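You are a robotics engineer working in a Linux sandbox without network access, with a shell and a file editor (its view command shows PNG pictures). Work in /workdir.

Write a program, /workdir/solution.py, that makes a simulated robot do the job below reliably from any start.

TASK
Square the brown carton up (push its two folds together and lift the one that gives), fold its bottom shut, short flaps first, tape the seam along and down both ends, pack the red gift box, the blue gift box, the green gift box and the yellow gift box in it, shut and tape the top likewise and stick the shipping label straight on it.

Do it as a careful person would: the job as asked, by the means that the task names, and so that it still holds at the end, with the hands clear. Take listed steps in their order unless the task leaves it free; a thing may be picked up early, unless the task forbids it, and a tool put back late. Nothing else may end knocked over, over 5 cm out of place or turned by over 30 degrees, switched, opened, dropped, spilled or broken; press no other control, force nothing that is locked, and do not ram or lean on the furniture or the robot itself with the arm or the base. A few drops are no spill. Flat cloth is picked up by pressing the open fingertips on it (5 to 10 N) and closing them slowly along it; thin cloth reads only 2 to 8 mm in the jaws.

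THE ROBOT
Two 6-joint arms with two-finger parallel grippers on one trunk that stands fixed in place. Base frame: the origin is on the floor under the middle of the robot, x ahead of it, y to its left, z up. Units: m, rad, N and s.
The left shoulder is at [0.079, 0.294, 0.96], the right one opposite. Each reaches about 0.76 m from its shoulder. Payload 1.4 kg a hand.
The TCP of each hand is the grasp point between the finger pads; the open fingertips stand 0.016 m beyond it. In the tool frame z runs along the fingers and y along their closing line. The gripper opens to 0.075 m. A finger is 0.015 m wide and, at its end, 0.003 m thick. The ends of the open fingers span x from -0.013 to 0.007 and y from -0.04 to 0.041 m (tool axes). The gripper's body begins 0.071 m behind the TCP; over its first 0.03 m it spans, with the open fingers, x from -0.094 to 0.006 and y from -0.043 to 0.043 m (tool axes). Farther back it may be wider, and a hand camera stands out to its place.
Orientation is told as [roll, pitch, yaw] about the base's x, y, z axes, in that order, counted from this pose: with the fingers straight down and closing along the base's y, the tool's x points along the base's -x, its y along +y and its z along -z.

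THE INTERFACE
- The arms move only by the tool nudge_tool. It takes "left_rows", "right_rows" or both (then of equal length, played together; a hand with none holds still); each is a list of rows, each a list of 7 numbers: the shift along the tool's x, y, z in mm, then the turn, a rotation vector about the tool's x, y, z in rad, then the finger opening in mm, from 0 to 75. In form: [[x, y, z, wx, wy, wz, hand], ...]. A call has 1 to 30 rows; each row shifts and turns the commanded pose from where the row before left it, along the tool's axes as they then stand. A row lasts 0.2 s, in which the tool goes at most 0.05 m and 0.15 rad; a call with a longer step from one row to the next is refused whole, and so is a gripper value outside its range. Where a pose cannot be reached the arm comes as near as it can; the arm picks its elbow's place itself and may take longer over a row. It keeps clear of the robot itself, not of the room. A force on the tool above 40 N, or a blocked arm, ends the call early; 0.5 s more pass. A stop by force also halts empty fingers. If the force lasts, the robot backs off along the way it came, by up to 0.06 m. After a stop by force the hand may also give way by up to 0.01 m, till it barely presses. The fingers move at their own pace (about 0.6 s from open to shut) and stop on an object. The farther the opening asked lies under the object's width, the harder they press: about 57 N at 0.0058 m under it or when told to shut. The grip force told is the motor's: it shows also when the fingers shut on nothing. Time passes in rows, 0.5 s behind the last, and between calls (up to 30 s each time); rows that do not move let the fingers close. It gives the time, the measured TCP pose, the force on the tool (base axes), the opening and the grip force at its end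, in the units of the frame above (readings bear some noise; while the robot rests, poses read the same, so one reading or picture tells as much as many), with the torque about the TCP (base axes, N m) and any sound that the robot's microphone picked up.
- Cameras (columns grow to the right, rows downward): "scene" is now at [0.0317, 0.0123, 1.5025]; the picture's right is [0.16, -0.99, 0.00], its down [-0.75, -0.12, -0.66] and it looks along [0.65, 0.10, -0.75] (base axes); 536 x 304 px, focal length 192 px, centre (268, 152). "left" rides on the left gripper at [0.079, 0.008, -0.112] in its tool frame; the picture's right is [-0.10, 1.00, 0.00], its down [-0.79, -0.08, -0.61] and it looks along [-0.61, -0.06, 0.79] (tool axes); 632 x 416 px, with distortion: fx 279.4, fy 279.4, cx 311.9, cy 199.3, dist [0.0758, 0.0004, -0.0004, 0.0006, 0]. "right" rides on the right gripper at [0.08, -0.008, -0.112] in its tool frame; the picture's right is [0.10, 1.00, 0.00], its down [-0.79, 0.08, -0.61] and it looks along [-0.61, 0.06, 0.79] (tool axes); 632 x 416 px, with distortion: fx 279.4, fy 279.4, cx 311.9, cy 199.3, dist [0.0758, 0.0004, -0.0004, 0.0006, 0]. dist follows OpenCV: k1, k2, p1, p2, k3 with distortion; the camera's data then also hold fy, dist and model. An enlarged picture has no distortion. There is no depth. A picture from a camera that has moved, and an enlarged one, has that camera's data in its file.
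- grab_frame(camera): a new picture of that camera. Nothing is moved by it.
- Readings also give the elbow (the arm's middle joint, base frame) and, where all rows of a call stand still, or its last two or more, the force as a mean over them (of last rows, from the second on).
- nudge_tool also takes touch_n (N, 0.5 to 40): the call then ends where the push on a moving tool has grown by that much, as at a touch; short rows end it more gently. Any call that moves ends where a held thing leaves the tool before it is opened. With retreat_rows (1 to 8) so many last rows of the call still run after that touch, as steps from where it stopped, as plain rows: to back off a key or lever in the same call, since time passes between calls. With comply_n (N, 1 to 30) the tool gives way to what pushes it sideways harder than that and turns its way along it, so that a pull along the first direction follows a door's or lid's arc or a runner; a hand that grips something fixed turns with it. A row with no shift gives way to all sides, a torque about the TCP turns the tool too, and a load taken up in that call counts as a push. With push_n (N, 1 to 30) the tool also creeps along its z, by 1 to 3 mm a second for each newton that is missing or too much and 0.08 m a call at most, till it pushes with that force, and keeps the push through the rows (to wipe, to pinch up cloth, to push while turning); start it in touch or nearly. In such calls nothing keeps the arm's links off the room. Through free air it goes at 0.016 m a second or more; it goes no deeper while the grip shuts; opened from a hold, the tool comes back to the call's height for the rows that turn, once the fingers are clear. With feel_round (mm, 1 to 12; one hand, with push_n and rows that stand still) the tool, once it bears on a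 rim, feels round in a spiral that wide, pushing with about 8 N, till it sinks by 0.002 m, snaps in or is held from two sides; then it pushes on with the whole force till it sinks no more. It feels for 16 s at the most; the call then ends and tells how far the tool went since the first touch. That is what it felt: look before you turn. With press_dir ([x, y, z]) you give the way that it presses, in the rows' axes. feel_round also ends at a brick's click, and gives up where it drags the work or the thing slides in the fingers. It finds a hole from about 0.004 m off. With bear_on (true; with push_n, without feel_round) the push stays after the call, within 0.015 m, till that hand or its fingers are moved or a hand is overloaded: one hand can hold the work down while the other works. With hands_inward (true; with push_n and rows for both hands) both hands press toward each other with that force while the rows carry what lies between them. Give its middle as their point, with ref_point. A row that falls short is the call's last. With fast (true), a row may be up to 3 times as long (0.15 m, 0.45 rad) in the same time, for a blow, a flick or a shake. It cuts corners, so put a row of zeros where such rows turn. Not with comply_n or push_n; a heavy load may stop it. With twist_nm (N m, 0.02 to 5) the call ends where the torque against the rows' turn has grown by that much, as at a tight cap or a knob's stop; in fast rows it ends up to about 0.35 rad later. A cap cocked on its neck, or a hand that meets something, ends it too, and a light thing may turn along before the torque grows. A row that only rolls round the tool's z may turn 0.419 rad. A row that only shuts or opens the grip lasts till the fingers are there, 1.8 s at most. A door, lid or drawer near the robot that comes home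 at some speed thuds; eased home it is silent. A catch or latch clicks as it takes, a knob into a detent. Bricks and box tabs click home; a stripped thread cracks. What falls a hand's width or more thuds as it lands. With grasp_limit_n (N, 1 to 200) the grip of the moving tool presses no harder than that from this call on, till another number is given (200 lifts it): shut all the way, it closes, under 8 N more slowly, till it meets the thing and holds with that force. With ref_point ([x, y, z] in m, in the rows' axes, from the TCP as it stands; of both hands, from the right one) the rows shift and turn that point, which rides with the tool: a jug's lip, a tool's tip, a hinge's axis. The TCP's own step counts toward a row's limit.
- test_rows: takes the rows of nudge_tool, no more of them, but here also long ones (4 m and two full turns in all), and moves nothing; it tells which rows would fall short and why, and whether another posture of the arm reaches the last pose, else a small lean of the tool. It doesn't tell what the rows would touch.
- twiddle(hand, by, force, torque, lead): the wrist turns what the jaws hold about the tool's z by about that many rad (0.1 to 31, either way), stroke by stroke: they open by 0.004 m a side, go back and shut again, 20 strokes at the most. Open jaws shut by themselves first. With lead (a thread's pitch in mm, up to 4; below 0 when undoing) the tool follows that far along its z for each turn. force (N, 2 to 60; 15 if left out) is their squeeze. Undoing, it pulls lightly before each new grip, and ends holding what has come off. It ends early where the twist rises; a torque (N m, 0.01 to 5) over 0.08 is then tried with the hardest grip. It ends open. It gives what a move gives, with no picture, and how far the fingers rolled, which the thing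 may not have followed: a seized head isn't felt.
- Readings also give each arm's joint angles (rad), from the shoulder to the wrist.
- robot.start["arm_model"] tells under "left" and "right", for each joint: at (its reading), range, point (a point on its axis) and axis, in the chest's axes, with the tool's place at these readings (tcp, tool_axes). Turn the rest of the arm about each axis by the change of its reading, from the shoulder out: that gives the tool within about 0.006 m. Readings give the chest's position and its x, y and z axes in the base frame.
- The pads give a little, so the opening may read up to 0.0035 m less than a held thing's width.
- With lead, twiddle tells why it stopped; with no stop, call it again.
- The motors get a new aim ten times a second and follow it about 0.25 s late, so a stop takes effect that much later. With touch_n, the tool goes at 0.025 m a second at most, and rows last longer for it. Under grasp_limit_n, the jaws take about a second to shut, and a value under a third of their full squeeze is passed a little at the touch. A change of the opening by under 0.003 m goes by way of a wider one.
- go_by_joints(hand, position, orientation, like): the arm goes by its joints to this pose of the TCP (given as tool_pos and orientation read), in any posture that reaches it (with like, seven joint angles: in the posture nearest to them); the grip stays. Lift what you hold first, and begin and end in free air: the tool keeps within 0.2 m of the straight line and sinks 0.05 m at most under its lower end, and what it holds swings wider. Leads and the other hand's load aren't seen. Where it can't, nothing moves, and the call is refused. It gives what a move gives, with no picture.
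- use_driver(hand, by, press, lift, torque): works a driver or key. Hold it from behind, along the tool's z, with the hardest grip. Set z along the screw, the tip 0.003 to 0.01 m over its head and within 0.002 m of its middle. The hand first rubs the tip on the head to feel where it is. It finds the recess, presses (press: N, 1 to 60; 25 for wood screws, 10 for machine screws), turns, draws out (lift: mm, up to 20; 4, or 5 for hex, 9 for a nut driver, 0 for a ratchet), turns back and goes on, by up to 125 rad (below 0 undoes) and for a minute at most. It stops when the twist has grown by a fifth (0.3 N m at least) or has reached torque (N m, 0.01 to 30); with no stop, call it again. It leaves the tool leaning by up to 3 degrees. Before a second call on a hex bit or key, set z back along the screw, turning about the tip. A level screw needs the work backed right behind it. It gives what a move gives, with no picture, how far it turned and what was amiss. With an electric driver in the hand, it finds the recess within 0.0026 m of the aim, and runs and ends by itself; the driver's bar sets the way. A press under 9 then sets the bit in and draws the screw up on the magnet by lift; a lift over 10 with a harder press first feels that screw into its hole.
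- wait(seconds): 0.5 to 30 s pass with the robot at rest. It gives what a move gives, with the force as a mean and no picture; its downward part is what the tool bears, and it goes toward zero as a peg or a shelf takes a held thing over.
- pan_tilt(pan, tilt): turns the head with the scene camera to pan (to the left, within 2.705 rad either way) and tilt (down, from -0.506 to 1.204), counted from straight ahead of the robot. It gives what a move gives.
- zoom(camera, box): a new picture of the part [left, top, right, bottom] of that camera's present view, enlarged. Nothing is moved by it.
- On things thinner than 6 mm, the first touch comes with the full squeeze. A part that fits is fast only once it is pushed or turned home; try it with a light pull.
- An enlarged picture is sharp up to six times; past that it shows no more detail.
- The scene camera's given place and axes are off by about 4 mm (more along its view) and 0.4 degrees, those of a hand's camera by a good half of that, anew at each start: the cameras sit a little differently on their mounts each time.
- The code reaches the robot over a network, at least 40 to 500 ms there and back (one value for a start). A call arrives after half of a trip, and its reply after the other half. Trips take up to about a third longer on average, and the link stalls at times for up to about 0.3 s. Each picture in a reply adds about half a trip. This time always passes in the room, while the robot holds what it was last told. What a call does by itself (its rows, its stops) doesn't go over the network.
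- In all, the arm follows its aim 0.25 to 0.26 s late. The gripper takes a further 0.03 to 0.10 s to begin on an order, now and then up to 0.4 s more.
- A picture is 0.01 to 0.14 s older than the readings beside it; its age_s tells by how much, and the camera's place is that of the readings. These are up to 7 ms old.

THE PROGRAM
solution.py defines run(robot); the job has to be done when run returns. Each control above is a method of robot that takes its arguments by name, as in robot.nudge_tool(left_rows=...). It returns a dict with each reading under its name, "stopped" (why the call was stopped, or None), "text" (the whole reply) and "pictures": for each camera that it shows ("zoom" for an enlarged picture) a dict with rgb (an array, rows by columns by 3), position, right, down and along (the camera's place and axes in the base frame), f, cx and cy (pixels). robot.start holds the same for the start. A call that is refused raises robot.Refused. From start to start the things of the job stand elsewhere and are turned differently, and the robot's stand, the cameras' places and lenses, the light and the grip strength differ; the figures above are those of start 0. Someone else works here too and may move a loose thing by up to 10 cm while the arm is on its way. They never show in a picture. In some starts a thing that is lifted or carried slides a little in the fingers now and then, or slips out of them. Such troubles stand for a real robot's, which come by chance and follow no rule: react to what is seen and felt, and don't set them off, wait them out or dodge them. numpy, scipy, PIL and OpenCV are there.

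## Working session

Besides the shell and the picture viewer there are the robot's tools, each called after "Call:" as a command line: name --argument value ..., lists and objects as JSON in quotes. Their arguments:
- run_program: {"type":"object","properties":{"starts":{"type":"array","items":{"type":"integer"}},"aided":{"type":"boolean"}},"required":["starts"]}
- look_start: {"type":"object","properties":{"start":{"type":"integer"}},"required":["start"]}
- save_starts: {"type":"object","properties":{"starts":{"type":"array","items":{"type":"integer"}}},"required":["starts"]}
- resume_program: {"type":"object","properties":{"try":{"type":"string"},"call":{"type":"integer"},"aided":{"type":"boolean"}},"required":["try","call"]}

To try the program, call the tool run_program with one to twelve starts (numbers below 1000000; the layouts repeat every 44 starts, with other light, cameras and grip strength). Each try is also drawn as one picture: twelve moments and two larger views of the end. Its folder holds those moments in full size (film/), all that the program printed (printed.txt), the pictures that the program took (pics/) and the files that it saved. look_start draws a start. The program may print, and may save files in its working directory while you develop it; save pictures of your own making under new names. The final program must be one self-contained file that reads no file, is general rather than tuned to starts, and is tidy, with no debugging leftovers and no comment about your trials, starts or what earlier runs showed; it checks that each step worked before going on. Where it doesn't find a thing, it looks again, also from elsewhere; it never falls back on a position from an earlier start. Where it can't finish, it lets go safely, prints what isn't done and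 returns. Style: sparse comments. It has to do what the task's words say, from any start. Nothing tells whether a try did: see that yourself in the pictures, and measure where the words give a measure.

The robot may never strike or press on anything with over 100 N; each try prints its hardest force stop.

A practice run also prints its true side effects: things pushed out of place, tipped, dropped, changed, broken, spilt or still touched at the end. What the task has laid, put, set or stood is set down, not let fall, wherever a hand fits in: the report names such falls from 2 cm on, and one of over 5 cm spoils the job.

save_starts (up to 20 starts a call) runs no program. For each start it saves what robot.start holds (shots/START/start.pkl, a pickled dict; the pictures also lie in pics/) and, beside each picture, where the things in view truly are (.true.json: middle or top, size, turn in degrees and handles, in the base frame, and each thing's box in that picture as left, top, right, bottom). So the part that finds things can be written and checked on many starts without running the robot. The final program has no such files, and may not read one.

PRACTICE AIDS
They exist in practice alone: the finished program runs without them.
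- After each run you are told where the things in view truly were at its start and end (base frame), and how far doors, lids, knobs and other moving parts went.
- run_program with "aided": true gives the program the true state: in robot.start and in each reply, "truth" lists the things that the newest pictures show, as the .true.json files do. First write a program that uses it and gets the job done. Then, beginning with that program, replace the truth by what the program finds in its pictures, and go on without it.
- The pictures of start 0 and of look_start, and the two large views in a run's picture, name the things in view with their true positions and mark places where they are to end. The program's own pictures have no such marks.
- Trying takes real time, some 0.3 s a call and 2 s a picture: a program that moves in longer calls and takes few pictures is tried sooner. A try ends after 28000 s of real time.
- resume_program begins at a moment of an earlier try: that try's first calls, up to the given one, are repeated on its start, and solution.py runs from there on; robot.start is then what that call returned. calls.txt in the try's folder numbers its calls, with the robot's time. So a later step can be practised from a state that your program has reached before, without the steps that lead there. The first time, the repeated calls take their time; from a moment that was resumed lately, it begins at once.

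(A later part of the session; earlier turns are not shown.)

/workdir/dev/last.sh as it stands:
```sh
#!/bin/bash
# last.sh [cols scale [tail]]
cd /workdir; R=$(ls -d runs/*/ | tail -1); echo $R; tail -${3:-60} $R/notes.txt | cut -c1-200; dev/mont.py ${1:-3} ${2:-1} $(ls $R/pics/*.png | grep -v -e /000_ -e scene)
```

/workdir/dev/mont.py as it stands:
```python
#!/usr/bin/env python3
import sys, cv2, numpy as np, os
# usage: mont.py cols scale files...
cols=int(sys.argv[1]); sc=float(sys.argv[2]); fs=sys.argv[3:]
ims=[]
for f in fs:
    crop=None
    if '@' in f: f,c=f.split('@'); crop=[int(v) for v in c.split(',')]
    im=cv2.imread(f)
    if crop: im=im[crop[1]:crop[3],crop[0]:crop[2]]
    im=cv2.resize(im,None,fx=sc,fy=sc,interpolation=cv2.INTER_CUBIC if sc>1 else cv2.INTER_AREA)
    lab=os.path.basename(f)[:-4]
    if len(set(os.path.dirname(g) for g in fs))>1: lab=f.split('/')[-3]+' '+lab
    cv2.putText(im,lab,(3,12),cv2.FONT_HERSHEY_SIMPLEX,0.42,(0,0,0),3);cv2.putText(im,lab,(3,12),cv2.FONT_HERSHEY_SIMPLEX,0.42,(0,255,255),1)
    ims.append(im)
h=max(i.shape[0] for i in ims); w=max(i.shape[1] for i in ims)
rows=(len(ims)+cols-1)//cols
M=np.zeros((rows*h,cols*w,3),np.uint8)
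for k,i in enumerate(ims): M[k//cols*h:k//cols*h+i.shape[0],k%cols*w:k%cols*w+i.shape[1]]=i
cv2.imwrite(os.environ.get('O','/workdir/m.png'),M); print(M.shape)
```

Call:
resume_program --try "027_start2" --call 75 --aided true

```text
start 2: the program ran to its end; ended at 249 s after 34 calls; force stops 0; side effects: parcel back bottom is still touched; parcel front bottom is still touched; parcel gun is still touched; picture: runs/030_start2/film.png
truly, at the start (base frame, m): brown carton middle [0.36, 0.085, 0.742], turned -90.0 degrees; red gift box middle [0.539, 0.101, 0.756], turned 111.0 degrees; brown carton inside top [0.32, 0.085, 0.818], turned -90.0 degrees; blue gift box middle [0.543, 0.271, 0.756], turned -169.0 degrees; green gift box middle [0.304, 0.26, 0.756], turned -80.0 degrees; yellow gift box middle [0.408, 0.466, 0.756], turned -123.0 degrees; shipping label middle [0.58, -0.27, 0.815], turned -90.0 degrees; red tape gun middle [0.384, -0.381, 0.769], turned 10.0 degrees; brown carton left bottom flap middle [0.28, 0.12, 0.748], turned to 0.0 degrees (shut 90.0, open 0.0); brown carton left wall middle [0.36, 0.12, 0.748], turned to 2.0 degrees (shut 90.0, open 0.0); brown carton front bottom flap middle [0.276, 0.085, 0.742], turned to 0.0 degrees (shut 90.0, open 0.0); brown carton left top flap middle [0.44, 0.12, 0.748], turned to 0.0 degrees (shut 90.0, open 0.0); brown carton front top flap middle [0.444, 0.085, 0.742], turned to 0.0 degrees (shut 90.0, open 0.0); brown carton right bottom flap middle [0.28, -0.1, 0.744], turned to -0.0 degrees (shut 90.0, open 0.0); brown carton right wall middle [0.36, -0.1, 0.744], turned to 2.0 degrees (shut 90.0, open 0.0); label feeder middle [0.606, -0.27, 0.777], turned -90.0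 degrees
truly, at the end (base frame, m): brown carton middle [0.37, 0.052, 0.861], turned -153.0 degrees; red gift box middle [0.539, 0.101, 0.756], turned 111.0 degrees; brown carton inside top [0.405, -0.016, 0.901], turned -153.0 degrees; blue gift box middle [0.543, 0.271, 0.756], turned -169.0 degrees; green gift box middle [0.304, 0.26, 0.756], turned -80.0 degrees; shipping label middle [0.58, -0.27, 0.815], turned -90.0 degrees; brown carton right bottom flap middle [0.341, -0.048, 0.903], turned to 90.0 degrees (shut 90.0, open 0.0); brown carton right wall middle [0.308, -0.067, 0.861], turned to 91.5 degrees (shut 90.0, open 0.0); brown carton back bottom flap middle [0.427, -0.049, 0.907], turned to 90.3 degrees (shut 90.0, open 0.0); brown carton front bottom flap middle [0.388, 0.018, 0.907], turned to 90.1 degrees (shut 90.0, open 0.0); red tape gun middle [0.412, -0.005, 1.051], turned 28.0 degrees; brown carton back wall middle [0.445, -0.083, 0.861], turned to 88.5 degrees (shut 90.0, open 0.0); brown carton right top flap middle [0.308, -0.067, 0.781], turned to -0.0 degrees (shut 90.0, open 0.0); brown carton left bottom flap middle [0.473, 0.017, 0.903], turned to 90.0 degrees (shut 90.0, open 0.0); brown carton front top flap middle [0.37, 0.052, 0.778], turned to -0.7 degrees (shut 90.0, open 0.0); brown carton left wall middle [0.507, 0.036, 0.861], turned to 91.5 degrees (shut 90.0, open 0.0)
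truly, parts that move: brown carton left bottom flap turns from 90 (shut) to 0 (open) degrees: 0 at the start, 0 to 90 on the way, 90 at the end; brown carton left wall turns from 90 (shut) to 0 (open) degrees: 2 at the start, 2 to 91.6 on the way, 91.5 at the end; brown carton front bottom flap turns from 90 (shut) to 0 (open) degrees: 0 at the start, -1.5 to 90.1 on the way, 90.1 at the end; brown carton left top flap turns from 90 (shut) to 0 (open) degrees: 0 at the start, 0 to 0 on the way, -0 at the end; brown carton front top flap turns from 90 (shut) to 0 (open) degrees: 0 at the start, -1.5 to 5.5 on the way, -0.7 at the end; brown carton right bottom flap turns from 90 (shut) to 0 (open) degrees: -0 at the start, -0 to 90 on the way, 90 at the end; brown carton right wall turns from 90 (shut) to 0 (open) degrees: 2 at the start, 2 to 91.6 on the way, 91.5 at the end; brown carton back bottom flap turns from 90 (shut) to 0 (open) degrees: 62.4 at the start, 50.9 to 90.3 on the way, 90.3 at the end
```

```bash
cd /workdir && dev/last.sh 5 0.6 70
```

```text
runs/030_start2/
resumed 164.9 164.9 [array([-0.0001, -0.0001,  0.    ]), array([-0.0001, -0.0001, -0.0002])]
 t173.9 l (324 84 1011) e(0 1 2)(-0 0 0) F(2 -1 -0) w0.0
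 t173.9 r (398 -29 908) e(-2 -4 -8)(-1 2 -1) F(-1 -3 9) w0.0
## r bbf 90, fbf -2, lbf 90, rbf 90
 t176.7 r (450 -58 974) e(1 -1 -1)(0 0 0) F(-4 -1 -1) w0.0
 t179.3 r (445 -55 913) e(-0 -5 -2)(-0 2 -1) F(-2 -3 11) w0.0
## r bbf 90, fbf -1, lbf 90, rbf 90
 t180.9 l (347 32 1005) e(-1 -1 -3)(-0 1 -1) F(-1 2 -1) w0.0
 t182.5 l (351 34 985) e(3 1 -5)(1 1 1) F(-1 -0 11) w0.0
 t193.7 l (383 -34 921) e(3 1 1)(-0 0 1) F(0 2 7) w0.0
## left bbf 90, fbf 83, lbf 90, rbf 90
 t195.8 l (372 -14 983) e(2 1 0)(0 -0 -0) F(-1 0 -2) w0.0
 t199.9 l (339 -43 983) e(-3 -1 -3)(-0 1 -1) F(-1 3 -2) w75.0
## off bbf 90, fbf 41, lbf 90, rbf 90
 t202.8 l (345 -44 922) e(3 -1 7)(0 -2 -1) F(-0 0 14) w75.0
## hold bbf 90, btf -1, fbf 88, lbf 90, rbf 90, rtf -0
[ 0.4096 -0.0115  0.8613] [-0.8962 -0.4437 -0.    ] [-0.0001  0.0002 -1.    ]
 t209.2 r (334 -418 869) e(-1 1 -0)(1 1 -0) F(1 -1 -0) w59.6
 t212.9 r (333 -419 756) e(-2 0 -3)(-0 1 0) F(-1 -0 -1) w59.6
 t215.2 r (334 -417 757) e(-2 2 -3)(1 1 0) F(-2 0 -0) w22.0
## grip rtg [0.388, -0.394, 0.77] y13 t2
[ 0.4115 -0.0164  0.8613] [-0.8948 -0.4465  0.0008] [-0.0019  0.0019 -1.    ]
 t219.4 r (329 -416 854) e(-6 3 -5)(1 2 0) F(1 -0 -5) w21.8
## up rtg [0.383, -0.393, 0.864] y11 t3
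[ 0.4115 -0.0163  0.8613] [-0.8949 -0.4463  0.0012] [-0.0018  0.001  -1.    ]
 t227.3 r (439 6 1118) e(-9 -8 -18)(-2 3 -1) F(-2 1 -5) w21.8
## over bbf 90, fbf 89, rtg [0.482, 0.032, 1.091] y29 t91
[ 0.4112 -0.0162  0.8612] [-0.8955 -0.4451  0.0021] [-0.0032  0.0019 -1.    ]
   model [0.4866 0.0171 1.0901] [ 0.4189 -0.0146  1.1485] [[0.412, -0.006, 1.143]] roller [-0.1384  0.0033  0.0423]
 t232.1 r (440 6 1020) e(-6 -7 -8)(-1 2 -1) F(0 0 -3) w21.8
## low bbf 90, fbf 89, rtg [0.483, 0.033, 0.995] y29 t91
[ 0.4112 -0.0162  0.8612] [-0.8955 -0.4451  0.0021] [-0.0032  0.0019 -1.    ]
   model [0.4873 0.0176 0.9933] [ 0.4185 -0.0146  1.0503] [[0.412, -0.006, 1.045]] roller [-0.142   0.0034 -0.0533]
 t236.0 r (426 -2 1023) e(10 -0 0)(0 -1 -0) F(10 4 -3) w21.8
## on bbf 90, fbf 89, rtg [0.471, 0.025, 1.002] y29 t91
[ 0.4112 -0.0163  0.8612] [-0.895  -0.446   0.0021] [-0.0032  0.0019 -1.    ]
   model [0.4746 0.01   0.9986] [ 0.4033 -0.0237  1.0516] [[0.398, -0.015, 1.048]] roller [-0.1342  0.0045 -0.0447]
 t240.1 r (416 -5 1050) e(-10 -2 -9)(-0 2 0) F(1 1 -6) w21.8
   > the left forearm leant on something, up to 5 N
## up bbf 90, fbf 89, rtg [0.459, 0.023, 1.025] y31 t92
[ 0.4112 -0.0158  0.8612] [-0.894  -0.448   0.0022] [-0.0031  0.0012 -1.    ]
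   model [0.4632 0.0076 1.0231] [ 0.3956 -0.0268  1.0801] [[0.39, -0.018, 1.075]] roller [-0.1157 -0.0021 -0.0236]
 t247.4 r (368 -33 1071) e(9 -7 -10)(-1 -0 -1) F(7 3 1) w21.8
   > the left forearm leant on something, up to 5 N
   > heard: rip, rip
## top bbf 90, fbf 90, rtg [0.412, -0.005, 1.051] y28 t90
[ 0.4071 -0.0153  0.8612] [-0.8826 -0.4702  0.0026] [-0.0038  0.0017 -1.    ]
   model [ 0.4163 -0.0214  1.0462] [ 0.3454 -0.0533  1.1006] [[0.339, -0.044, 1.098]] roller [-0.0654  0.0099  0.0016]
(750, 1895, 3)
```

View /workdir/m.png

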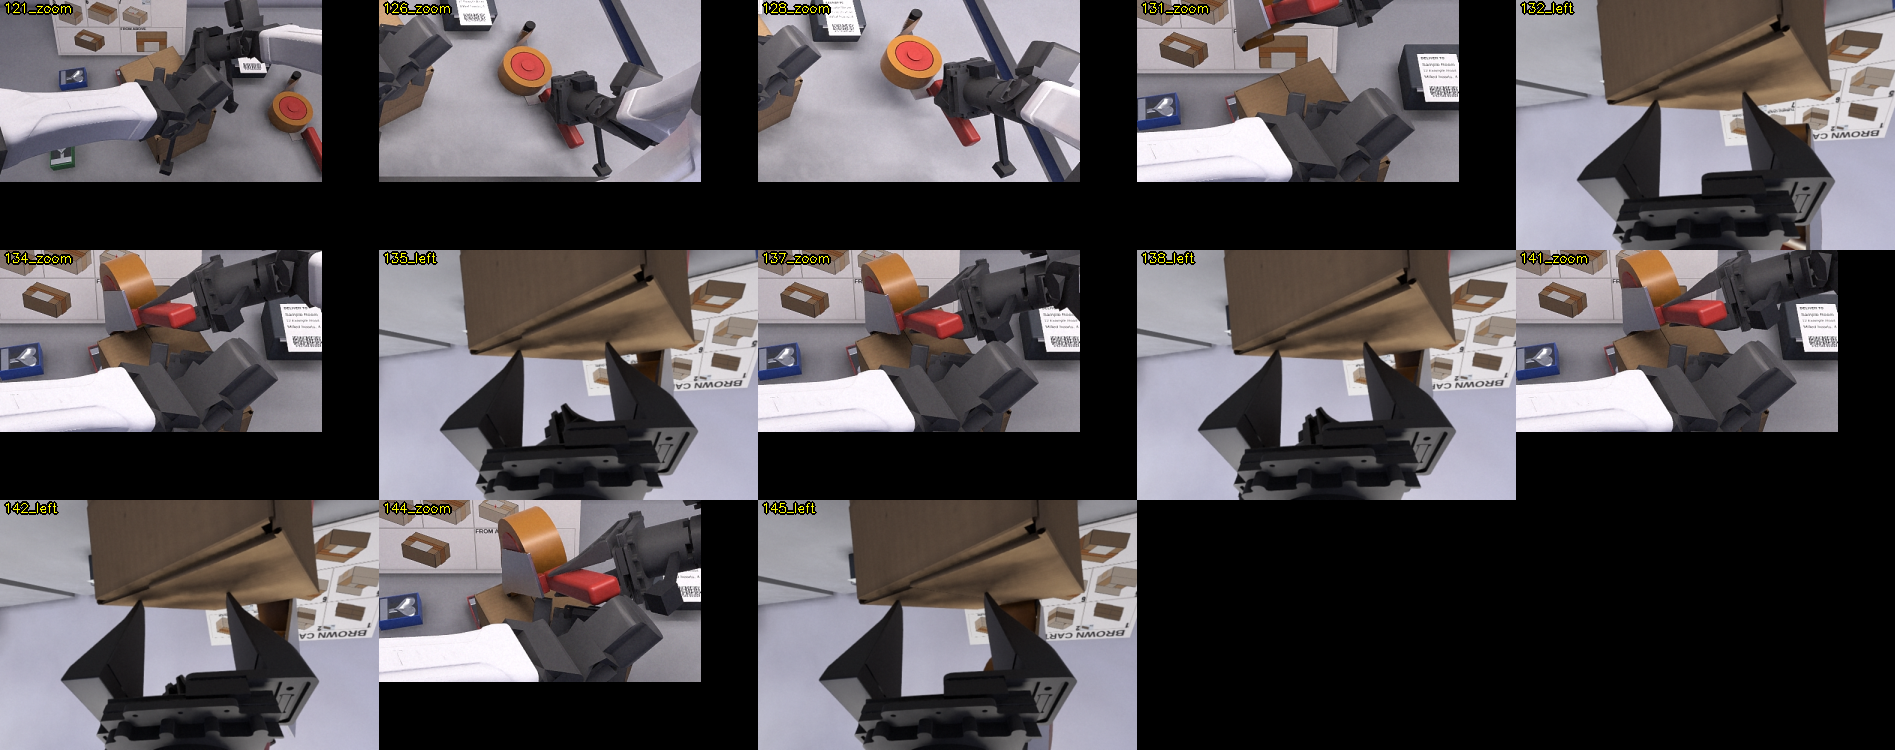

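```bash
cd /workdir && ls . dev runs && cat dev/core.py
```

```text
.:
dev
m.png
m2.png
pics
runs
shots
solution.py
start0

dev:
a1.py
a2.py
a3.py
a4.py
base0.py
core.py
e1.py
e10.py
e11.py
e12.py
e13.py
e14.py
e2.py
e3.py
e4.py
e5.py
e6.py
e7.py
e8.py
e9.py
ec.py
fake.py
k1.py
k2.py
kin.py
last.sh
mont.py
tools.py

runs:
002_start1
003_start0
004_start0
005_start2
006_start2
007_start2
008_start2
008_start8
009_start2
010_start2
011_start2
012_start2
013_start2
014_start2
015_start2
016_start2
017_start2
018_start2
019_start2
020_start2
021_start2
022_start2
023_start2
024_start2
025_start2
026_start2
027_start2
028_start2
029_start2
030_start2
import numpy as np, cv2, time, pickle, os, json
from scipy.spatial.transform import Rotation
np.set_printoptions(precision=4, suppress=True, linewidth=160)
def note(*a):
    with open('notes.txt', 'a') as f: print(*a, file=f)

TABLE = 0.74
X, Y, Z = np.eye(3)
DOWN = np.diag([-1.0, 1.0, -1.0])
SIDE = {"left": 1.0, "right": -1.0}
LIMITS = np.array([[-2.583, 3.019], [-1.535, 2.059], [0.035, 3.054], [-1.535, 1.535], [0.035, 3.106], [-2.059, 2.059]])
rad, deg = np.radians, np.degrees


def vec(*v):
    return np.array(v, float)


def unit(v):
    return np.asarray(v, float) / np.linalg.norm(v)


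def rot(axis, degrees):
    return Rotation.from_rotvec(unit(axis) * rad(degrees)).as_matrix()


def pose(p=(0, 0, 0), R=np.eye(3)):
    T = np.eye(4)
    T[:3, :3], T[:3, 3] = R, p
    return T


def inv(T):
    return pose(-T[:3, :3].T @ T[:3, 3], T[:3, :3].T)


def apply(T, pts):
    return np.asarray(pts, float) @ T[:3, :3].T + T[:3, 3]


def shifted(T, d):
    return pose(T[:3, 3] + d, T[:3, :3])


def axes(z, x):
    z = unit(z)
    x = unit(x - z * (z @ x))
    return np.column_stack([x, np.cross(z, x), z])


def turn_of(R):
    return Rotation.from_matrix(R).as_rotvec()


def blend(A, B, s):
    turn = Rotation.from_rotvec(turn_of(A[:3, :3].T @ B[:3, :3]) * s).as_matrix()
    return pose(A[:3, 3] + s * (B[:3, 3] - A[:3, 3]), A[:3, :3] @ turn)


def joints_for(side, T):
    """Joint angles for a TCP pose, and how far (rad) they stay inside the arm's range."""
    s = SIDE[side]
    wrist = apply(T, [-0.044, 0, -0.1663]) - [0.06, 0.3 * s, 0.96]
    yaw = np.arctan2(wrist[1], wrist[0])
    c, n = np.cos(yaw), np.sin(yaw)
    M = np.array([[c, n, 0], [-n, c, 0], [0, 0, 1]]) @ T[:3, :3] @ DOWN
    pitch, roll, spin = np.arctan2(M[0, 2], M[2, 2]), -np.arcsin(np.clip(M[1, 2], -1, 1)), np.arctan2(M[1, 0], M[1, 1])
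    r = np.hypot(wrist[0], wrist[1]) - 0.02 + 0.074 * np.sin(pitch)
    h = wrist[2] + 0.074 * np.cos(pitch)
    d, a, b = np.hypot(r, h), 0.264, 0.2522
    bend = np.arccos(np.clip((d * d - a * a - b * b) / (2 * a * b), -1, 1))
    shoulder = np.arctan2(r, h) - np.arctan2(b * np.sin(bend), a + b * np.cos(bend))
    elbow = bend + 0.2402
    q = vec(-s * yaw, shoulder, elbow, pitch + np.pi - shoulder - elbow, np.pi / 2 + s * roll, s * spin)
    return q, min(np.min(q - LIMITS[:, 0]), np.min(LIMITS[:, 1] - q), (a + b - 0.004 - d) * 10)


def fk(side, q):
    s = SIDE[side]
    T = pose([0.06, 0.3 * s, 0.96], rot(Z, deg(-s * q[0]))) @ pose([0.02, 0, 0], rot(Y, deg(q[1])))
    T = T @ pose([0, 0, 0.264], rot(Y, deg(q[2]) - 90)) @ pose([0.245, 0, 0.06], rot(Y, deg(q[3]) - 90))
    T = T @ pose([0, 0, -0.074], rot(X, s * (deg(q[4]) - 90)) @ rot(Z, s * deg(q[5])) @ DOWN)
    return T @ pose([0.044, 0, 0.1663])


class Cam:
    def __init__(self, pic):
        self.rgb = pic.get("rgb")
        self.T = pose(pic["position"], Rotation.from_matrix(np.column_stack([pic["right"], pic["down"], pic["along"]])).as_matrix())
        self.K = np.array([[pic["f"], 0, pic["cx"]], [0, pic.get("fy", pic["f"]), pic["cy"]], [0, 0, 1.0]])
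        self.dist = np.array(pic.get("dist", np.zeros(5)), float)

    def project(self, pts):
        p = apply(inv(self.T), pts)
        xy = p[..., :2] / np.maximum(p[..., 2:], 1e-3)
        r2 = np.sum(xy * xy, -1, keepdims=True)
        return xy * (1 + self.dist[0] * r2 + self.dist[1] * r2 * r2) * self.K.diagonal()[:2] + self.K[:2, 2]

    def rays(self, px):
        px = np.asarray(px, float)
        xy = cv2.undistortPoints(px.reshape(-1, 1, 2), self.K, self.dist).reshape(px.shape)
        return np.concatenate([xy, np.ones_like(xy[..., :1])], -1) @ self.T[:3, :3].T

    def on_level(self, px, z):
        d = self.rays(px)
        return self.T[:3, 3] + d * (z - self.T[2, 3]) / d[..., 2:]


def jacobian(side, q):
    T = fk(side, q)
    near = [fk(side, q + d) for d in np.eye(6) * 1e-5]
    return np.array([np.r_[(U - T)[:3, 3], turn_of(U[:3, :3] @ T[:3, :3].T)] for U in near]).T / 1e-5


STIFFNESS = vec(80, 80, 80, 10, 10, 10)
FRICTION = vec(7, 23, 19, 28, 23, 22) / 1000


class Trouble(Exception):
    pass


class Arm:
    """Turns wanted poses and pushes into commands for soft joints with friction."""

    def __init__(self, side, reading):
        self.side = side
        self.offset = np.zeros(6)
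        self.trim = np.zeros(6)
        self.lead = np.zeros(6)
        self.push = np.zeros(3)
        self.push_at = vec(-0.003, 0, 0.014)
        self.weight, self.weight_at = 0.0, np.zeros(3)
        self.jaw = 75.0
        self.take(reading)
        self.rebase()

    def take(self, reading):
        R = Rotation.from_euler("xyz", reading[self.side + "_orientation"]).as_matrix() @ DOWN
        self.told = pose(reading[self.side + "_tool_pos"], R)
        self.q = joints_for(self.side, self.told)[0]
        self.force = np.array(reading[self.side + "_wrist_force"])
        self.width = reading[self.side + "_width"]

    @property
    def at(self):
        return fk(self.side, self.q + self.offset)

    def rebase(self):
        self.command, self.goal = self.told, self.at
        self.lead, self.trim, self.push = np.zeros(6), np.zeros(6), np.zeros(3)

    def give(self, q, push):
        R = fk(self.side, q)[:3, :3]
        lift = self.weight * Z
        wrench = np.r_[push + lift, np.cross(R @ self.push_at, push) + np.cross(R @ self.weight_at, lift)]
        return jacobian(self.side, q).T @ wrench / STIFFNESS if wrench.any() else 0.0

    def row(self, T, push, relax=False):
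        q = joints_for(self.side, T)[0]
        step = q - joints_for(self.side, self.goal)[0]
        self.lead = np.zeros(6) if relax else np.clip(self.lead + np.clip(step / 0.003, -0.7, 0.7), -1, 1)
        aim = q - self.offset + self.trim + self.lead * FRICTION + self.give(q, push)
        command = fk(self.side, np.clip(aim, LIMITS[:, 0] + 0.01, LIMITS[:, 1] - 0.01))
        d = inv(self.command) @ command
        share = max(1.0, np.linalg.norm(d[:3, 3]) / 0.049, np.linalg.norm(turn_of(d[:3, :3])) / 0.148)
        d = blend(np.eye(4), d, 1 / share)
        self.command, self.goal, self.push = self.command @ d, T, push
        return [*(d[:3, 3] * 1000).tolist(), *turn_of(d[:3, :3]).tolist(), self.jaw]


class Body:
    def __init__(self, robot):
        self.robot = robot
        self.now = robot.start
        self.arms = {s: Arm(s, robot.start) for s in SIDE}

    left = property(lambda self: self.arms["left"])
    right = property(lambda self: self.arms["right"])

    def send(self, rows, **options):
        count = len(next(iter(rows.values())))
        calls = -(-count // 30)
        size = -(-count // calls)
        for k in range(0, count, size):
            self.now = self.robot.nudge_tool(**{s + "_rows": r[k:k + size] for s, r in rows.items()}, **options)
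            for arm in self.arms.values():
                arm.take(self.now)
            self.log(rows, k + size >= count)
            if self.now["stopped"] or "out of reach" in self.now["text"]:
                for s in rows:
                    self.arms[s].rebase()
                return False
        return True

    def move(self, left=None, right=None, speed=0.18, spin=0.55, jaw=None, push=None, rest=0, exact=False, **options):
        """Runs one or both hands through their poses (one each, or lists of equal length)."""
        paths = {s: [p] if isinstance(p, np.ndarray) else list(p) for s, p in (("left", left), ("right", right)) if p is not None}
        steps = {s: [self.arms[s].goal] for s in paths}
        pushes = {s: [self.arms[s].push] for s in paths}
        for k in range(max(map(len, paths.values()))):
            legs = {s: (steps[s][-1], p[min(k, len(p) - 1)]) for s, p in paths.items()}
            n = max(max(np.linalg.norm(B[:3, 3] - A[:3, 3]) / speed, np.linalg.norm(turn_of(A[:3, :3].T @ B[:3, :3])) / spin) for A, B in legs.values())
            n = max(1, int(np.ceil(n / 0.2 - 1e-6)))
            for s, (A, B) in legs.items():
                steps[s] += [blend(A, B, (i + 1) / n) for i in range(n)]
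                wanted = np.atleast_2d((push or {}).get(s, np.zeros(3)))
                pushes[s] += list(np.linspace(pushes[s][-1], wanted[min(k, len(wanted) - 1)], n + 1)[1:])
        for s in paths:
            worst = min(steps[s][1:], key=lambda T: joints_for(s, T)[1])
            if joints_for(s, worst)[1] < min(0, joints_for(s, steps[s][0])[1]):
                raise Trouble(f"the {s} hand cannot reach {worst[:3, 3]} {joints_for(s, worst)}")
        rows = {}
        for s in paths:
            arm = self.arms[s]
            if jaw is not None:
                arm.jaw = float(jaw[s] if isinstance(jaw, dict) else jaw)
            rows[s] = [arm.row(T, f) for T, f in zip(steps[s][1:], pushes[s][1:])]
            rows[s] += [arm.row(arm.goal, arm.push) for _ in range(rest + 2 * exact)]
            if exact:
                rows[s].append(arm.row(arm.goal, arm.push, relax=True))
        return self.send(rows, **options)

    def swing(self, left=None, right=None, **options):
        """Free travel: the fingertips go straight from pose to pose while the wrist joints turn evenly."""
        paths = {s: [p] if isinstance(p, np.ndarray) else list(p) for s, p in (("left", left), ("right", right)) if p is not None}
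        steps = {s: [self.arms[s].goal] for s in paths}
        for k in range(max(map(len, paths.values()))):
            legs = {s: (steps[s][-1], p[min(k, len(p) - 1)]) for s, p in paths.items()}
            ends = {s: [joints_for(s, T)[0] for T in legs[s]] for s in paths}
            n = 1 + int(max(max(np.linalg.norm(ends[s][1] - ends[s][0]) / 0.13, np.linalg.norm(B[:3, 3] - A[:3, 3]) / 0.035) for s, (A, B) in legs.items()))
            for s, (A, B) in legs.items():
                for t in np.linspace(0, 1, n + 1)[1:]:
                    by_joints = fk(s, ends[s][0] + t * (ends[s][1] - ends[s][0]))
                    straight = pose(blend(A, B, t)[:3, 3], by_joints[:3, :3])
                    steps[s].append(straight if joints_for(s, straight)[1] > 0.02 or t == 1 else by_joints)
        return self.move(**steps, spin=0.72, speed=0.2, **options)

    def settle(self, *sides, rounds=2, tol=0.002):
        for _ in range(rounds):
            rows = {}
            for s in sides:
                arm = self.arms[s]
                if np.linalg.norm(apply(arm.at, arm.push_at) - apply(arm.goal, arm.push_at)) > tol:
                    miss = joints_for(s, arm.goal)[0] - arm.q - arm.offset
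                    arm.lead = np.clip(miss / 0.003, -1, 1)
                    rows[s] = [arm.row(arm.goal, arm.push, relax=k == 3) for k in range(4)]
            if rows:
                self.send(rows)

    def tell(self, tag='', names=('carton',)):
        T = {t['name']: t for t in self.now.get('truth', [])}
        self.truth = T
        o = []
        for n, t in sorted(T.items()):
            if not any(k in n for k in names): continue
            n = ''.join(w[0] for w in n.replace('brown carton ', '').split())
            o.append(f"{n} {t['now']:.0f}" if 'now' in t else f"in {t['top']} y{t['yaw']:.0f}" if 'top' in t else f"{n} {t['centre']} y{t['yaw']:.0f} t{t['tilt']:.0f}")
        note('##', tag, ', '.join(o))

    def log(self, sides, last):
        n = self.now
        for s in sides if last else ():
            a = self.arms[s]; M, A = a.at, a.goal
            f = lambda v, k=1: '(' + ' '.join(f'{x * k:.0f}' for x in v) + ')'
            note(f" t{n['time']} {s[0]}", f(M[:3, 3], 1000), 'e' + f(apply(M, a.push_at) - apply(A, a.push_at), 1000) + f(deg(turn_of(M[:3, :3] @ A[:3, :3].T))), 'F' + f(a.force), f'w{a.width * 1000:.1f}')
        for l in n['text'].split('\n'):
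            if not l.startswith(('time', 'left_', 'right_', 'chest', 'head', 'left joints allow', 'right joints allow', 'stops so far')): note('   >', l)
        with open('states.pkl', 'ab') as f: pickle.dump((n['time'], {s: a.__dict__ for s, a in self.arms.items()}, {a: v for a, v in n.items() if a != 'pictures'}), f)

    def resume(self, run):
        S = []
        with open(f'/workdir/runs/{run}/states.pkl', 'rb') as f:
            while True:
                try: S.append(pickle.load(f))
                except EOFError: break
        t, st, _ = [x for x in S if x[0] <= self.now['time'] + 0.3][-1]
        for s in SIDE: self.arms[s].__dict__.update(st[s]); self.arms[s].take(self.now)
        note('resumed', t, self.now['time'], [self.arms[s].told[:3, 3] - st[s]['told'][:3, 3] for s in SIDE])

    def look(self, side):
        r = self.robot.grab_frame(camera=side); self.keep(r)
        return Cam(r["pictures"][side])

    def keep(self, r):
        self.truth = {t['name']: t for t in r.get('truth', [])}; self.now['truth'] = r.get('truth', [])
        r = dict(r, readings={a: v for a, v in self.now.items() if a != 'pictures'})
        with open('log.pkl', 'ab') as f: pickle.dump(r, f)

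    def zoom_at(self, p, times, scene=None):
        c = (scene or self.scene).project(p)
        half = vec(268, 152) / times
        c = np.clip(c, half, vec(536, 304) - half)
        r = self.robot.zoom(camera="scene", box=[*(c - half).tolist(), *(c + half).tolist()]); self.keep(r)
        return Cam(r["pictures"]["zoom"])


def tip(p, R):
    return pose(p, R) @ pose([0.003, 0, -0.016])


def cam_mount(side):
    s = SIDE[side]
    return pose([0.0795, 0.008 * s, -0.112], axes(vec(-0.61, -0.06 * s, 0.79), vec(-0.1 * s, 1, 0)))


def load_log(run):
    out = []
    with open(f'/workdir/runs/{run}/log.pkl', 'rb') as f:
        while True:
            try: out.append(pickle.load(f))
            except EOFError: return out


def true_box(b):
    T = {t['name'].replace('brown carton', '').strip(): t for t in b.now.get('truth', [])}
    W = dict(left=vec(-.1118, 0, 0), right=vec(.1118, 0, 0), front=vec(0, .0767, 0), back=vec(0, -.0767, 0))
    P, Q = [], []
    for n, w in W.items():
        k = '' if n == 'front' else n + ' wall'
        if k in T: P.append(w); Q.append(T[k]['centre'])
        for e, s in (('top', 1), ('bottom', -1)):
            if f'{n} {e} flap' in T: P.append(w + s * Z * (.042 if w[0] else .0455)); Q.append(T[f'{n} {e} flap']['pivot'])
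    P, Q = np.array(P), np.array(Q)
    R = Rotation.align_vectors(Q - Q.mean(0), P - P.mean(0))[0].as_matrix()
    return pose(Q.mean(0) - R @ P.mean(0), R)


def eased(side, T):
    """The pose itself, or the least pitched one with the same fingertip place that the arm can take."""
    yaw = -SIDE[side] * joints_for(side, T)[0][0]
    end = apply(T, [-0.003, 0, 0.016])
    for angle in sorted(range(-60, 31, 3), key=abs):
        other = tip(end, rot(vec(-np.sin(yaw), np.cos(yaw), 0), angle) @ T[:3, :3])
        if joints_for(side, other)[1] > 0.06:
            return other
    return T
```

```bash
cd /workdir/dev && for f in ec.py e5.py e6.py e7.py e8.py; do echo "#### $f"; cat $f; done
```

```text
#### ec.py
ROLLER=vec(.1415,-.0505,0)
both=lambda f:{s:f(s) for s in SIDE}
def setup(robot,run,at=(0.4,0,.9),z=2.5):
    b = Body(robot); b.resume(run)
    b.scene = b.look('scene')
    def see(t,at=at,z=z,names=('flap',)):
        b.zoom_at(vec(*at),z); b.tell(t,names)
        try: B=true_box(b); note(B[:3,3],B[:3,0],B[:3,2]); return B
        except Exception: pass
    return b,see
def gun_at(B,u,w,pitch=45,v=0):
    nose=vec(-np.cos(rad(pitch)),0,-np.sin(rad(pitch)))
    return B@pose([u,v,w],axes(np.cross(X,-Z),nose))@pose(-ROLLER)
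#### e5.py
def run(robot):
    b = Body(robot)
    robot.pan_tilt(pan=0, tilt=1.0)
    b.scene = b.look('scene')
    see=lambda t:(b.zoom_at(vec(0.36,0.05,0.82),2.5), b.tell(t,['left wall','inside','bottom']))
    RL=rot(X,-35)@DOWN; RR=rot(X,30)@DOWN; x=.36; F=23
    L=tip([x,.19,.7435],RL); R=tip([x,-.189,.7443],RR)
    b.move(left=tip([x,.21,0.77],RL),right=tip([x,-.2,0.77],RR),jaw=dict(left=0,right=11))
    b.move(left=[tip([x,.21,.7445],RL),L],right=[shifted(R,-.012*Y)]*2,speed=0.04,exact=True)
    L=shifted(L,-.003*Z)
    b.move(left=L,right=R,speed=0.02,push=dict(left=vec(0,0,-12)))
    b.move(left=[L]*5,right=[R]*5,push=dict(left=np.linspace(b.left.push,vec(0,-F*.7,-12),6)[1:],right=np.linspace(b.right.push,vec(0,F,-1),6)[1:]),rest=1)
    def arc(a): return tip([x,-.033-0.148*np.cos(rad(a))-.008,0.741+0.135*np.sin(rad(a))],RR)
    def go(A,speed):
        fr=[np.interp(a,[7,20,40,60,80],[F,17,9,4,0]) for a in A]
        b.move(left=L,right=[arc(a) for a in A],push=dict(left=[vec(0,-f*.7*np.cos(rad(a)),-12) for f,a in zip(fr,A)],right=[rot(X,-a)@vec(0,f,1.5) for f,a in zip(fr,A)]),speed=speed)
    go((7,12,20),.025); see(20)
    go((30,40),.04); b.tell(40,['wall'])
    go((50,60),.04); see(60)
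    go((70,80,90),.05); see(90)
    b.move(right=tip([x,-.15,.89],RR),speed=0.06); b.tell('back',['wall'])
    b.now=robot.wait(seconds=10); see('wait')
    b.move(right=[tip([x,-.18,.84],RR),tip([x,-.08,.85],RR),tip([x,-.0,.85],RR)],speed=0.06); see(105)
    b.move(right=tip([x,-.15,.85],RR),speed=0.06); see('back')
#### e6.py
def run(robot):
    b = Body(robot); b.resume('015_start2')
    b.scene = b.look('scene')
    see=lambda t:(b.zoom_at(vec(0.36,0.1,0.82),2.5), b.tell(t,['left wall','inside','bottom']))
    RL=rot(X,-35)@DOWN; RR=rot(X,30)@DOWN; x=.36
    def arc(a,r=.125,off=.003): return tip(vec(x,-.029,.743)+rot(X,-a)@vec(0,-r,-off),RR)
    def top(a,h=0): return tip(vec(x,-.029+.06,.747+h)+rot(X,-a)@vec(0,-.147,0),RL)
    b.move(left=[tip([x,.22,.76],RL),tip([x,.3,.85],RL),tip([x,.3,.93],RL)])
    b.move(left=top(118,.04),right=[arc(a,.135) for a in (100,110,116)],speed=.1); see(120)
    b.move(left=[top(118),top(125)],speed=.04)
    b.move(right=tip([x,-.15,.87],RR)); see(125)
    b.move(left=[top(a) for a in (135,145)],speed=.04); see(145)
    b.move(left=[top(a) for a in (135,125,115,105)]+[top(105,.04)],speed=.06); see('rel')
    RF=rot(Y,-30)@DOWN
    def flap(a,r=.05): return tip(vec(.315,.03,.89)+rot(Y,-a)@vec(-r,0,.006),RF)
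    b.move(left=tip([x,.3,.95],RL),right=[tip([.28,-.15,.93],RF),flap(-30)])
    b.move(right=[flap(a) for a in (0,15,30)],speed=.05); b.tell(30,['bottom'])
    b.move(right=[flap(a) for a in (15,0,-15)],speed=.05); b.tell('rel',['bottom'])
    b.move(right=[flap(a) for a in (0,15,30,45,60,75,90)],speed=.05); see(90)
    b.move(right=[flap(a) for a in (75,60,45,30,15,0,-15)],speed=.08); see('rel')
#### e7.py
def roll(b,C,half,to,jaw=55,F=12,beta=35,d0=55,see=None):
    def hand(side,C,delta,out=0):
        s=SIDE[side]; d=rot(Y,-delta)@-Z
        return tip(C+vec(0,s*(half+out),0),axes(np.cos(rad(beta))*-s*Y+np.sin(rad(beta))*d,d))
    both=lambda f:{s:f(s) for s in SIDE}
    b.move(**both(lambda s:[hand(s,C+.13*Z,d0,.04),hand(s,C,d0,.03)]),jaw=jaw)
    b.move(**both(lambda s:hand(s,C,d0,.005)),speed=.04)
    sq=both(lambda s:-SIDE[s]*F*Y)
    b.move(**both(lambda s:[hand(s,C,d0,.005)]*4),push=both(lambda s:np.linspace(0*Y,sq[s],5)[1:]))
    see('squeezed')
    A=np.linspace(0,90,10)
    cs=[C+.02*Z]+[C+(to-C)*a/90+Z*(.02+.04*np.sin(rad(2*a))) for a in A[1:]]
    b.move(**both(lambda s:[hand(s,c,d0-a,.005) for c,a in zip(cs,A)]),push=sq,speed=.08,spin=.4)
    see('turned')
    b.move(**both(lambda s:hand(s,to-.003*Z,d0-90,.005)),push=sq,speed=.03)
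    b.move(**both(lambda s:hand(s,to-.003*Z,d0-90,.04)),speed=.04)
    see('down')
def run(robot):
    b = Body(robot); b.resume('017_start2')
    b.scene = b.look('scene')
    def see(t):
        b.zoom_at(vec(0.36,0.03,0.85),2); b.tell(t,['left wall','flap'])
        if b.truth: B=true_box(b); note(B[:3,3],B[:3,0],B[:3,2])
    roll(b,vec(.362,.072,.8185),.1135,vec(.37,0,.861),see=see)
#### e8.py
def run(robot):
    b = Body(robot); b.resume('018_start2')
    b.scene = b.look('scene')
    def see(t):
        b.zoom_at(vec(0.36,0.0,0.9),2.5); b.tell(t,['left wall','flap'])
        if b.truth: B=true_box(b); note(B[:3,3],B[:3,0],B[:3,2])
    B=pose([.367,-.003,.861],rot(Z,-4))
    def flap(s,a,r=.055,off=.006):
        k=SIDE[s]; tilt=np.interp(a,[0,60,135],[50,40,20])
        R=axes(rot(X,-k*tilt)@-Z,k*Y)
        return B@tip(vec(0,k*.1118,.042)+rot(X,k*a)@vec(0,k*off,r),R)
    both=lambda f:{s:f(s) for s in SIDE}
    go=lambda A,**k:b.move(**both(lambda s:[flap(s,a) for a in A]),**k)
    b.move(**both(lambda s:flap(s,0,off=.06)),jaw=0)
    b.move(**both(lambda s:flap(s,0,off=.02)),speed=.08)
    go((0,15,30,45),speed=.04); see(45)
    go((60,75,90),speed=.04); see(90)
    go((75,60,45,30,15,0),speed=.08); see('rel')
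    go((30,60,75,90,105,120),speed=.06); see(120)
    go((100,75,60,45,30,15),speed=.08); b.tell('rel',['bottom'])
    go((30,60,75,90,105,120,135,150),speed=.06); see(150)
    go((125,100,75,60,45,30),speed=.08); b.tell('rel',['bottom'])
    b.now=robot.wait(seconds=10); see('rel')
```

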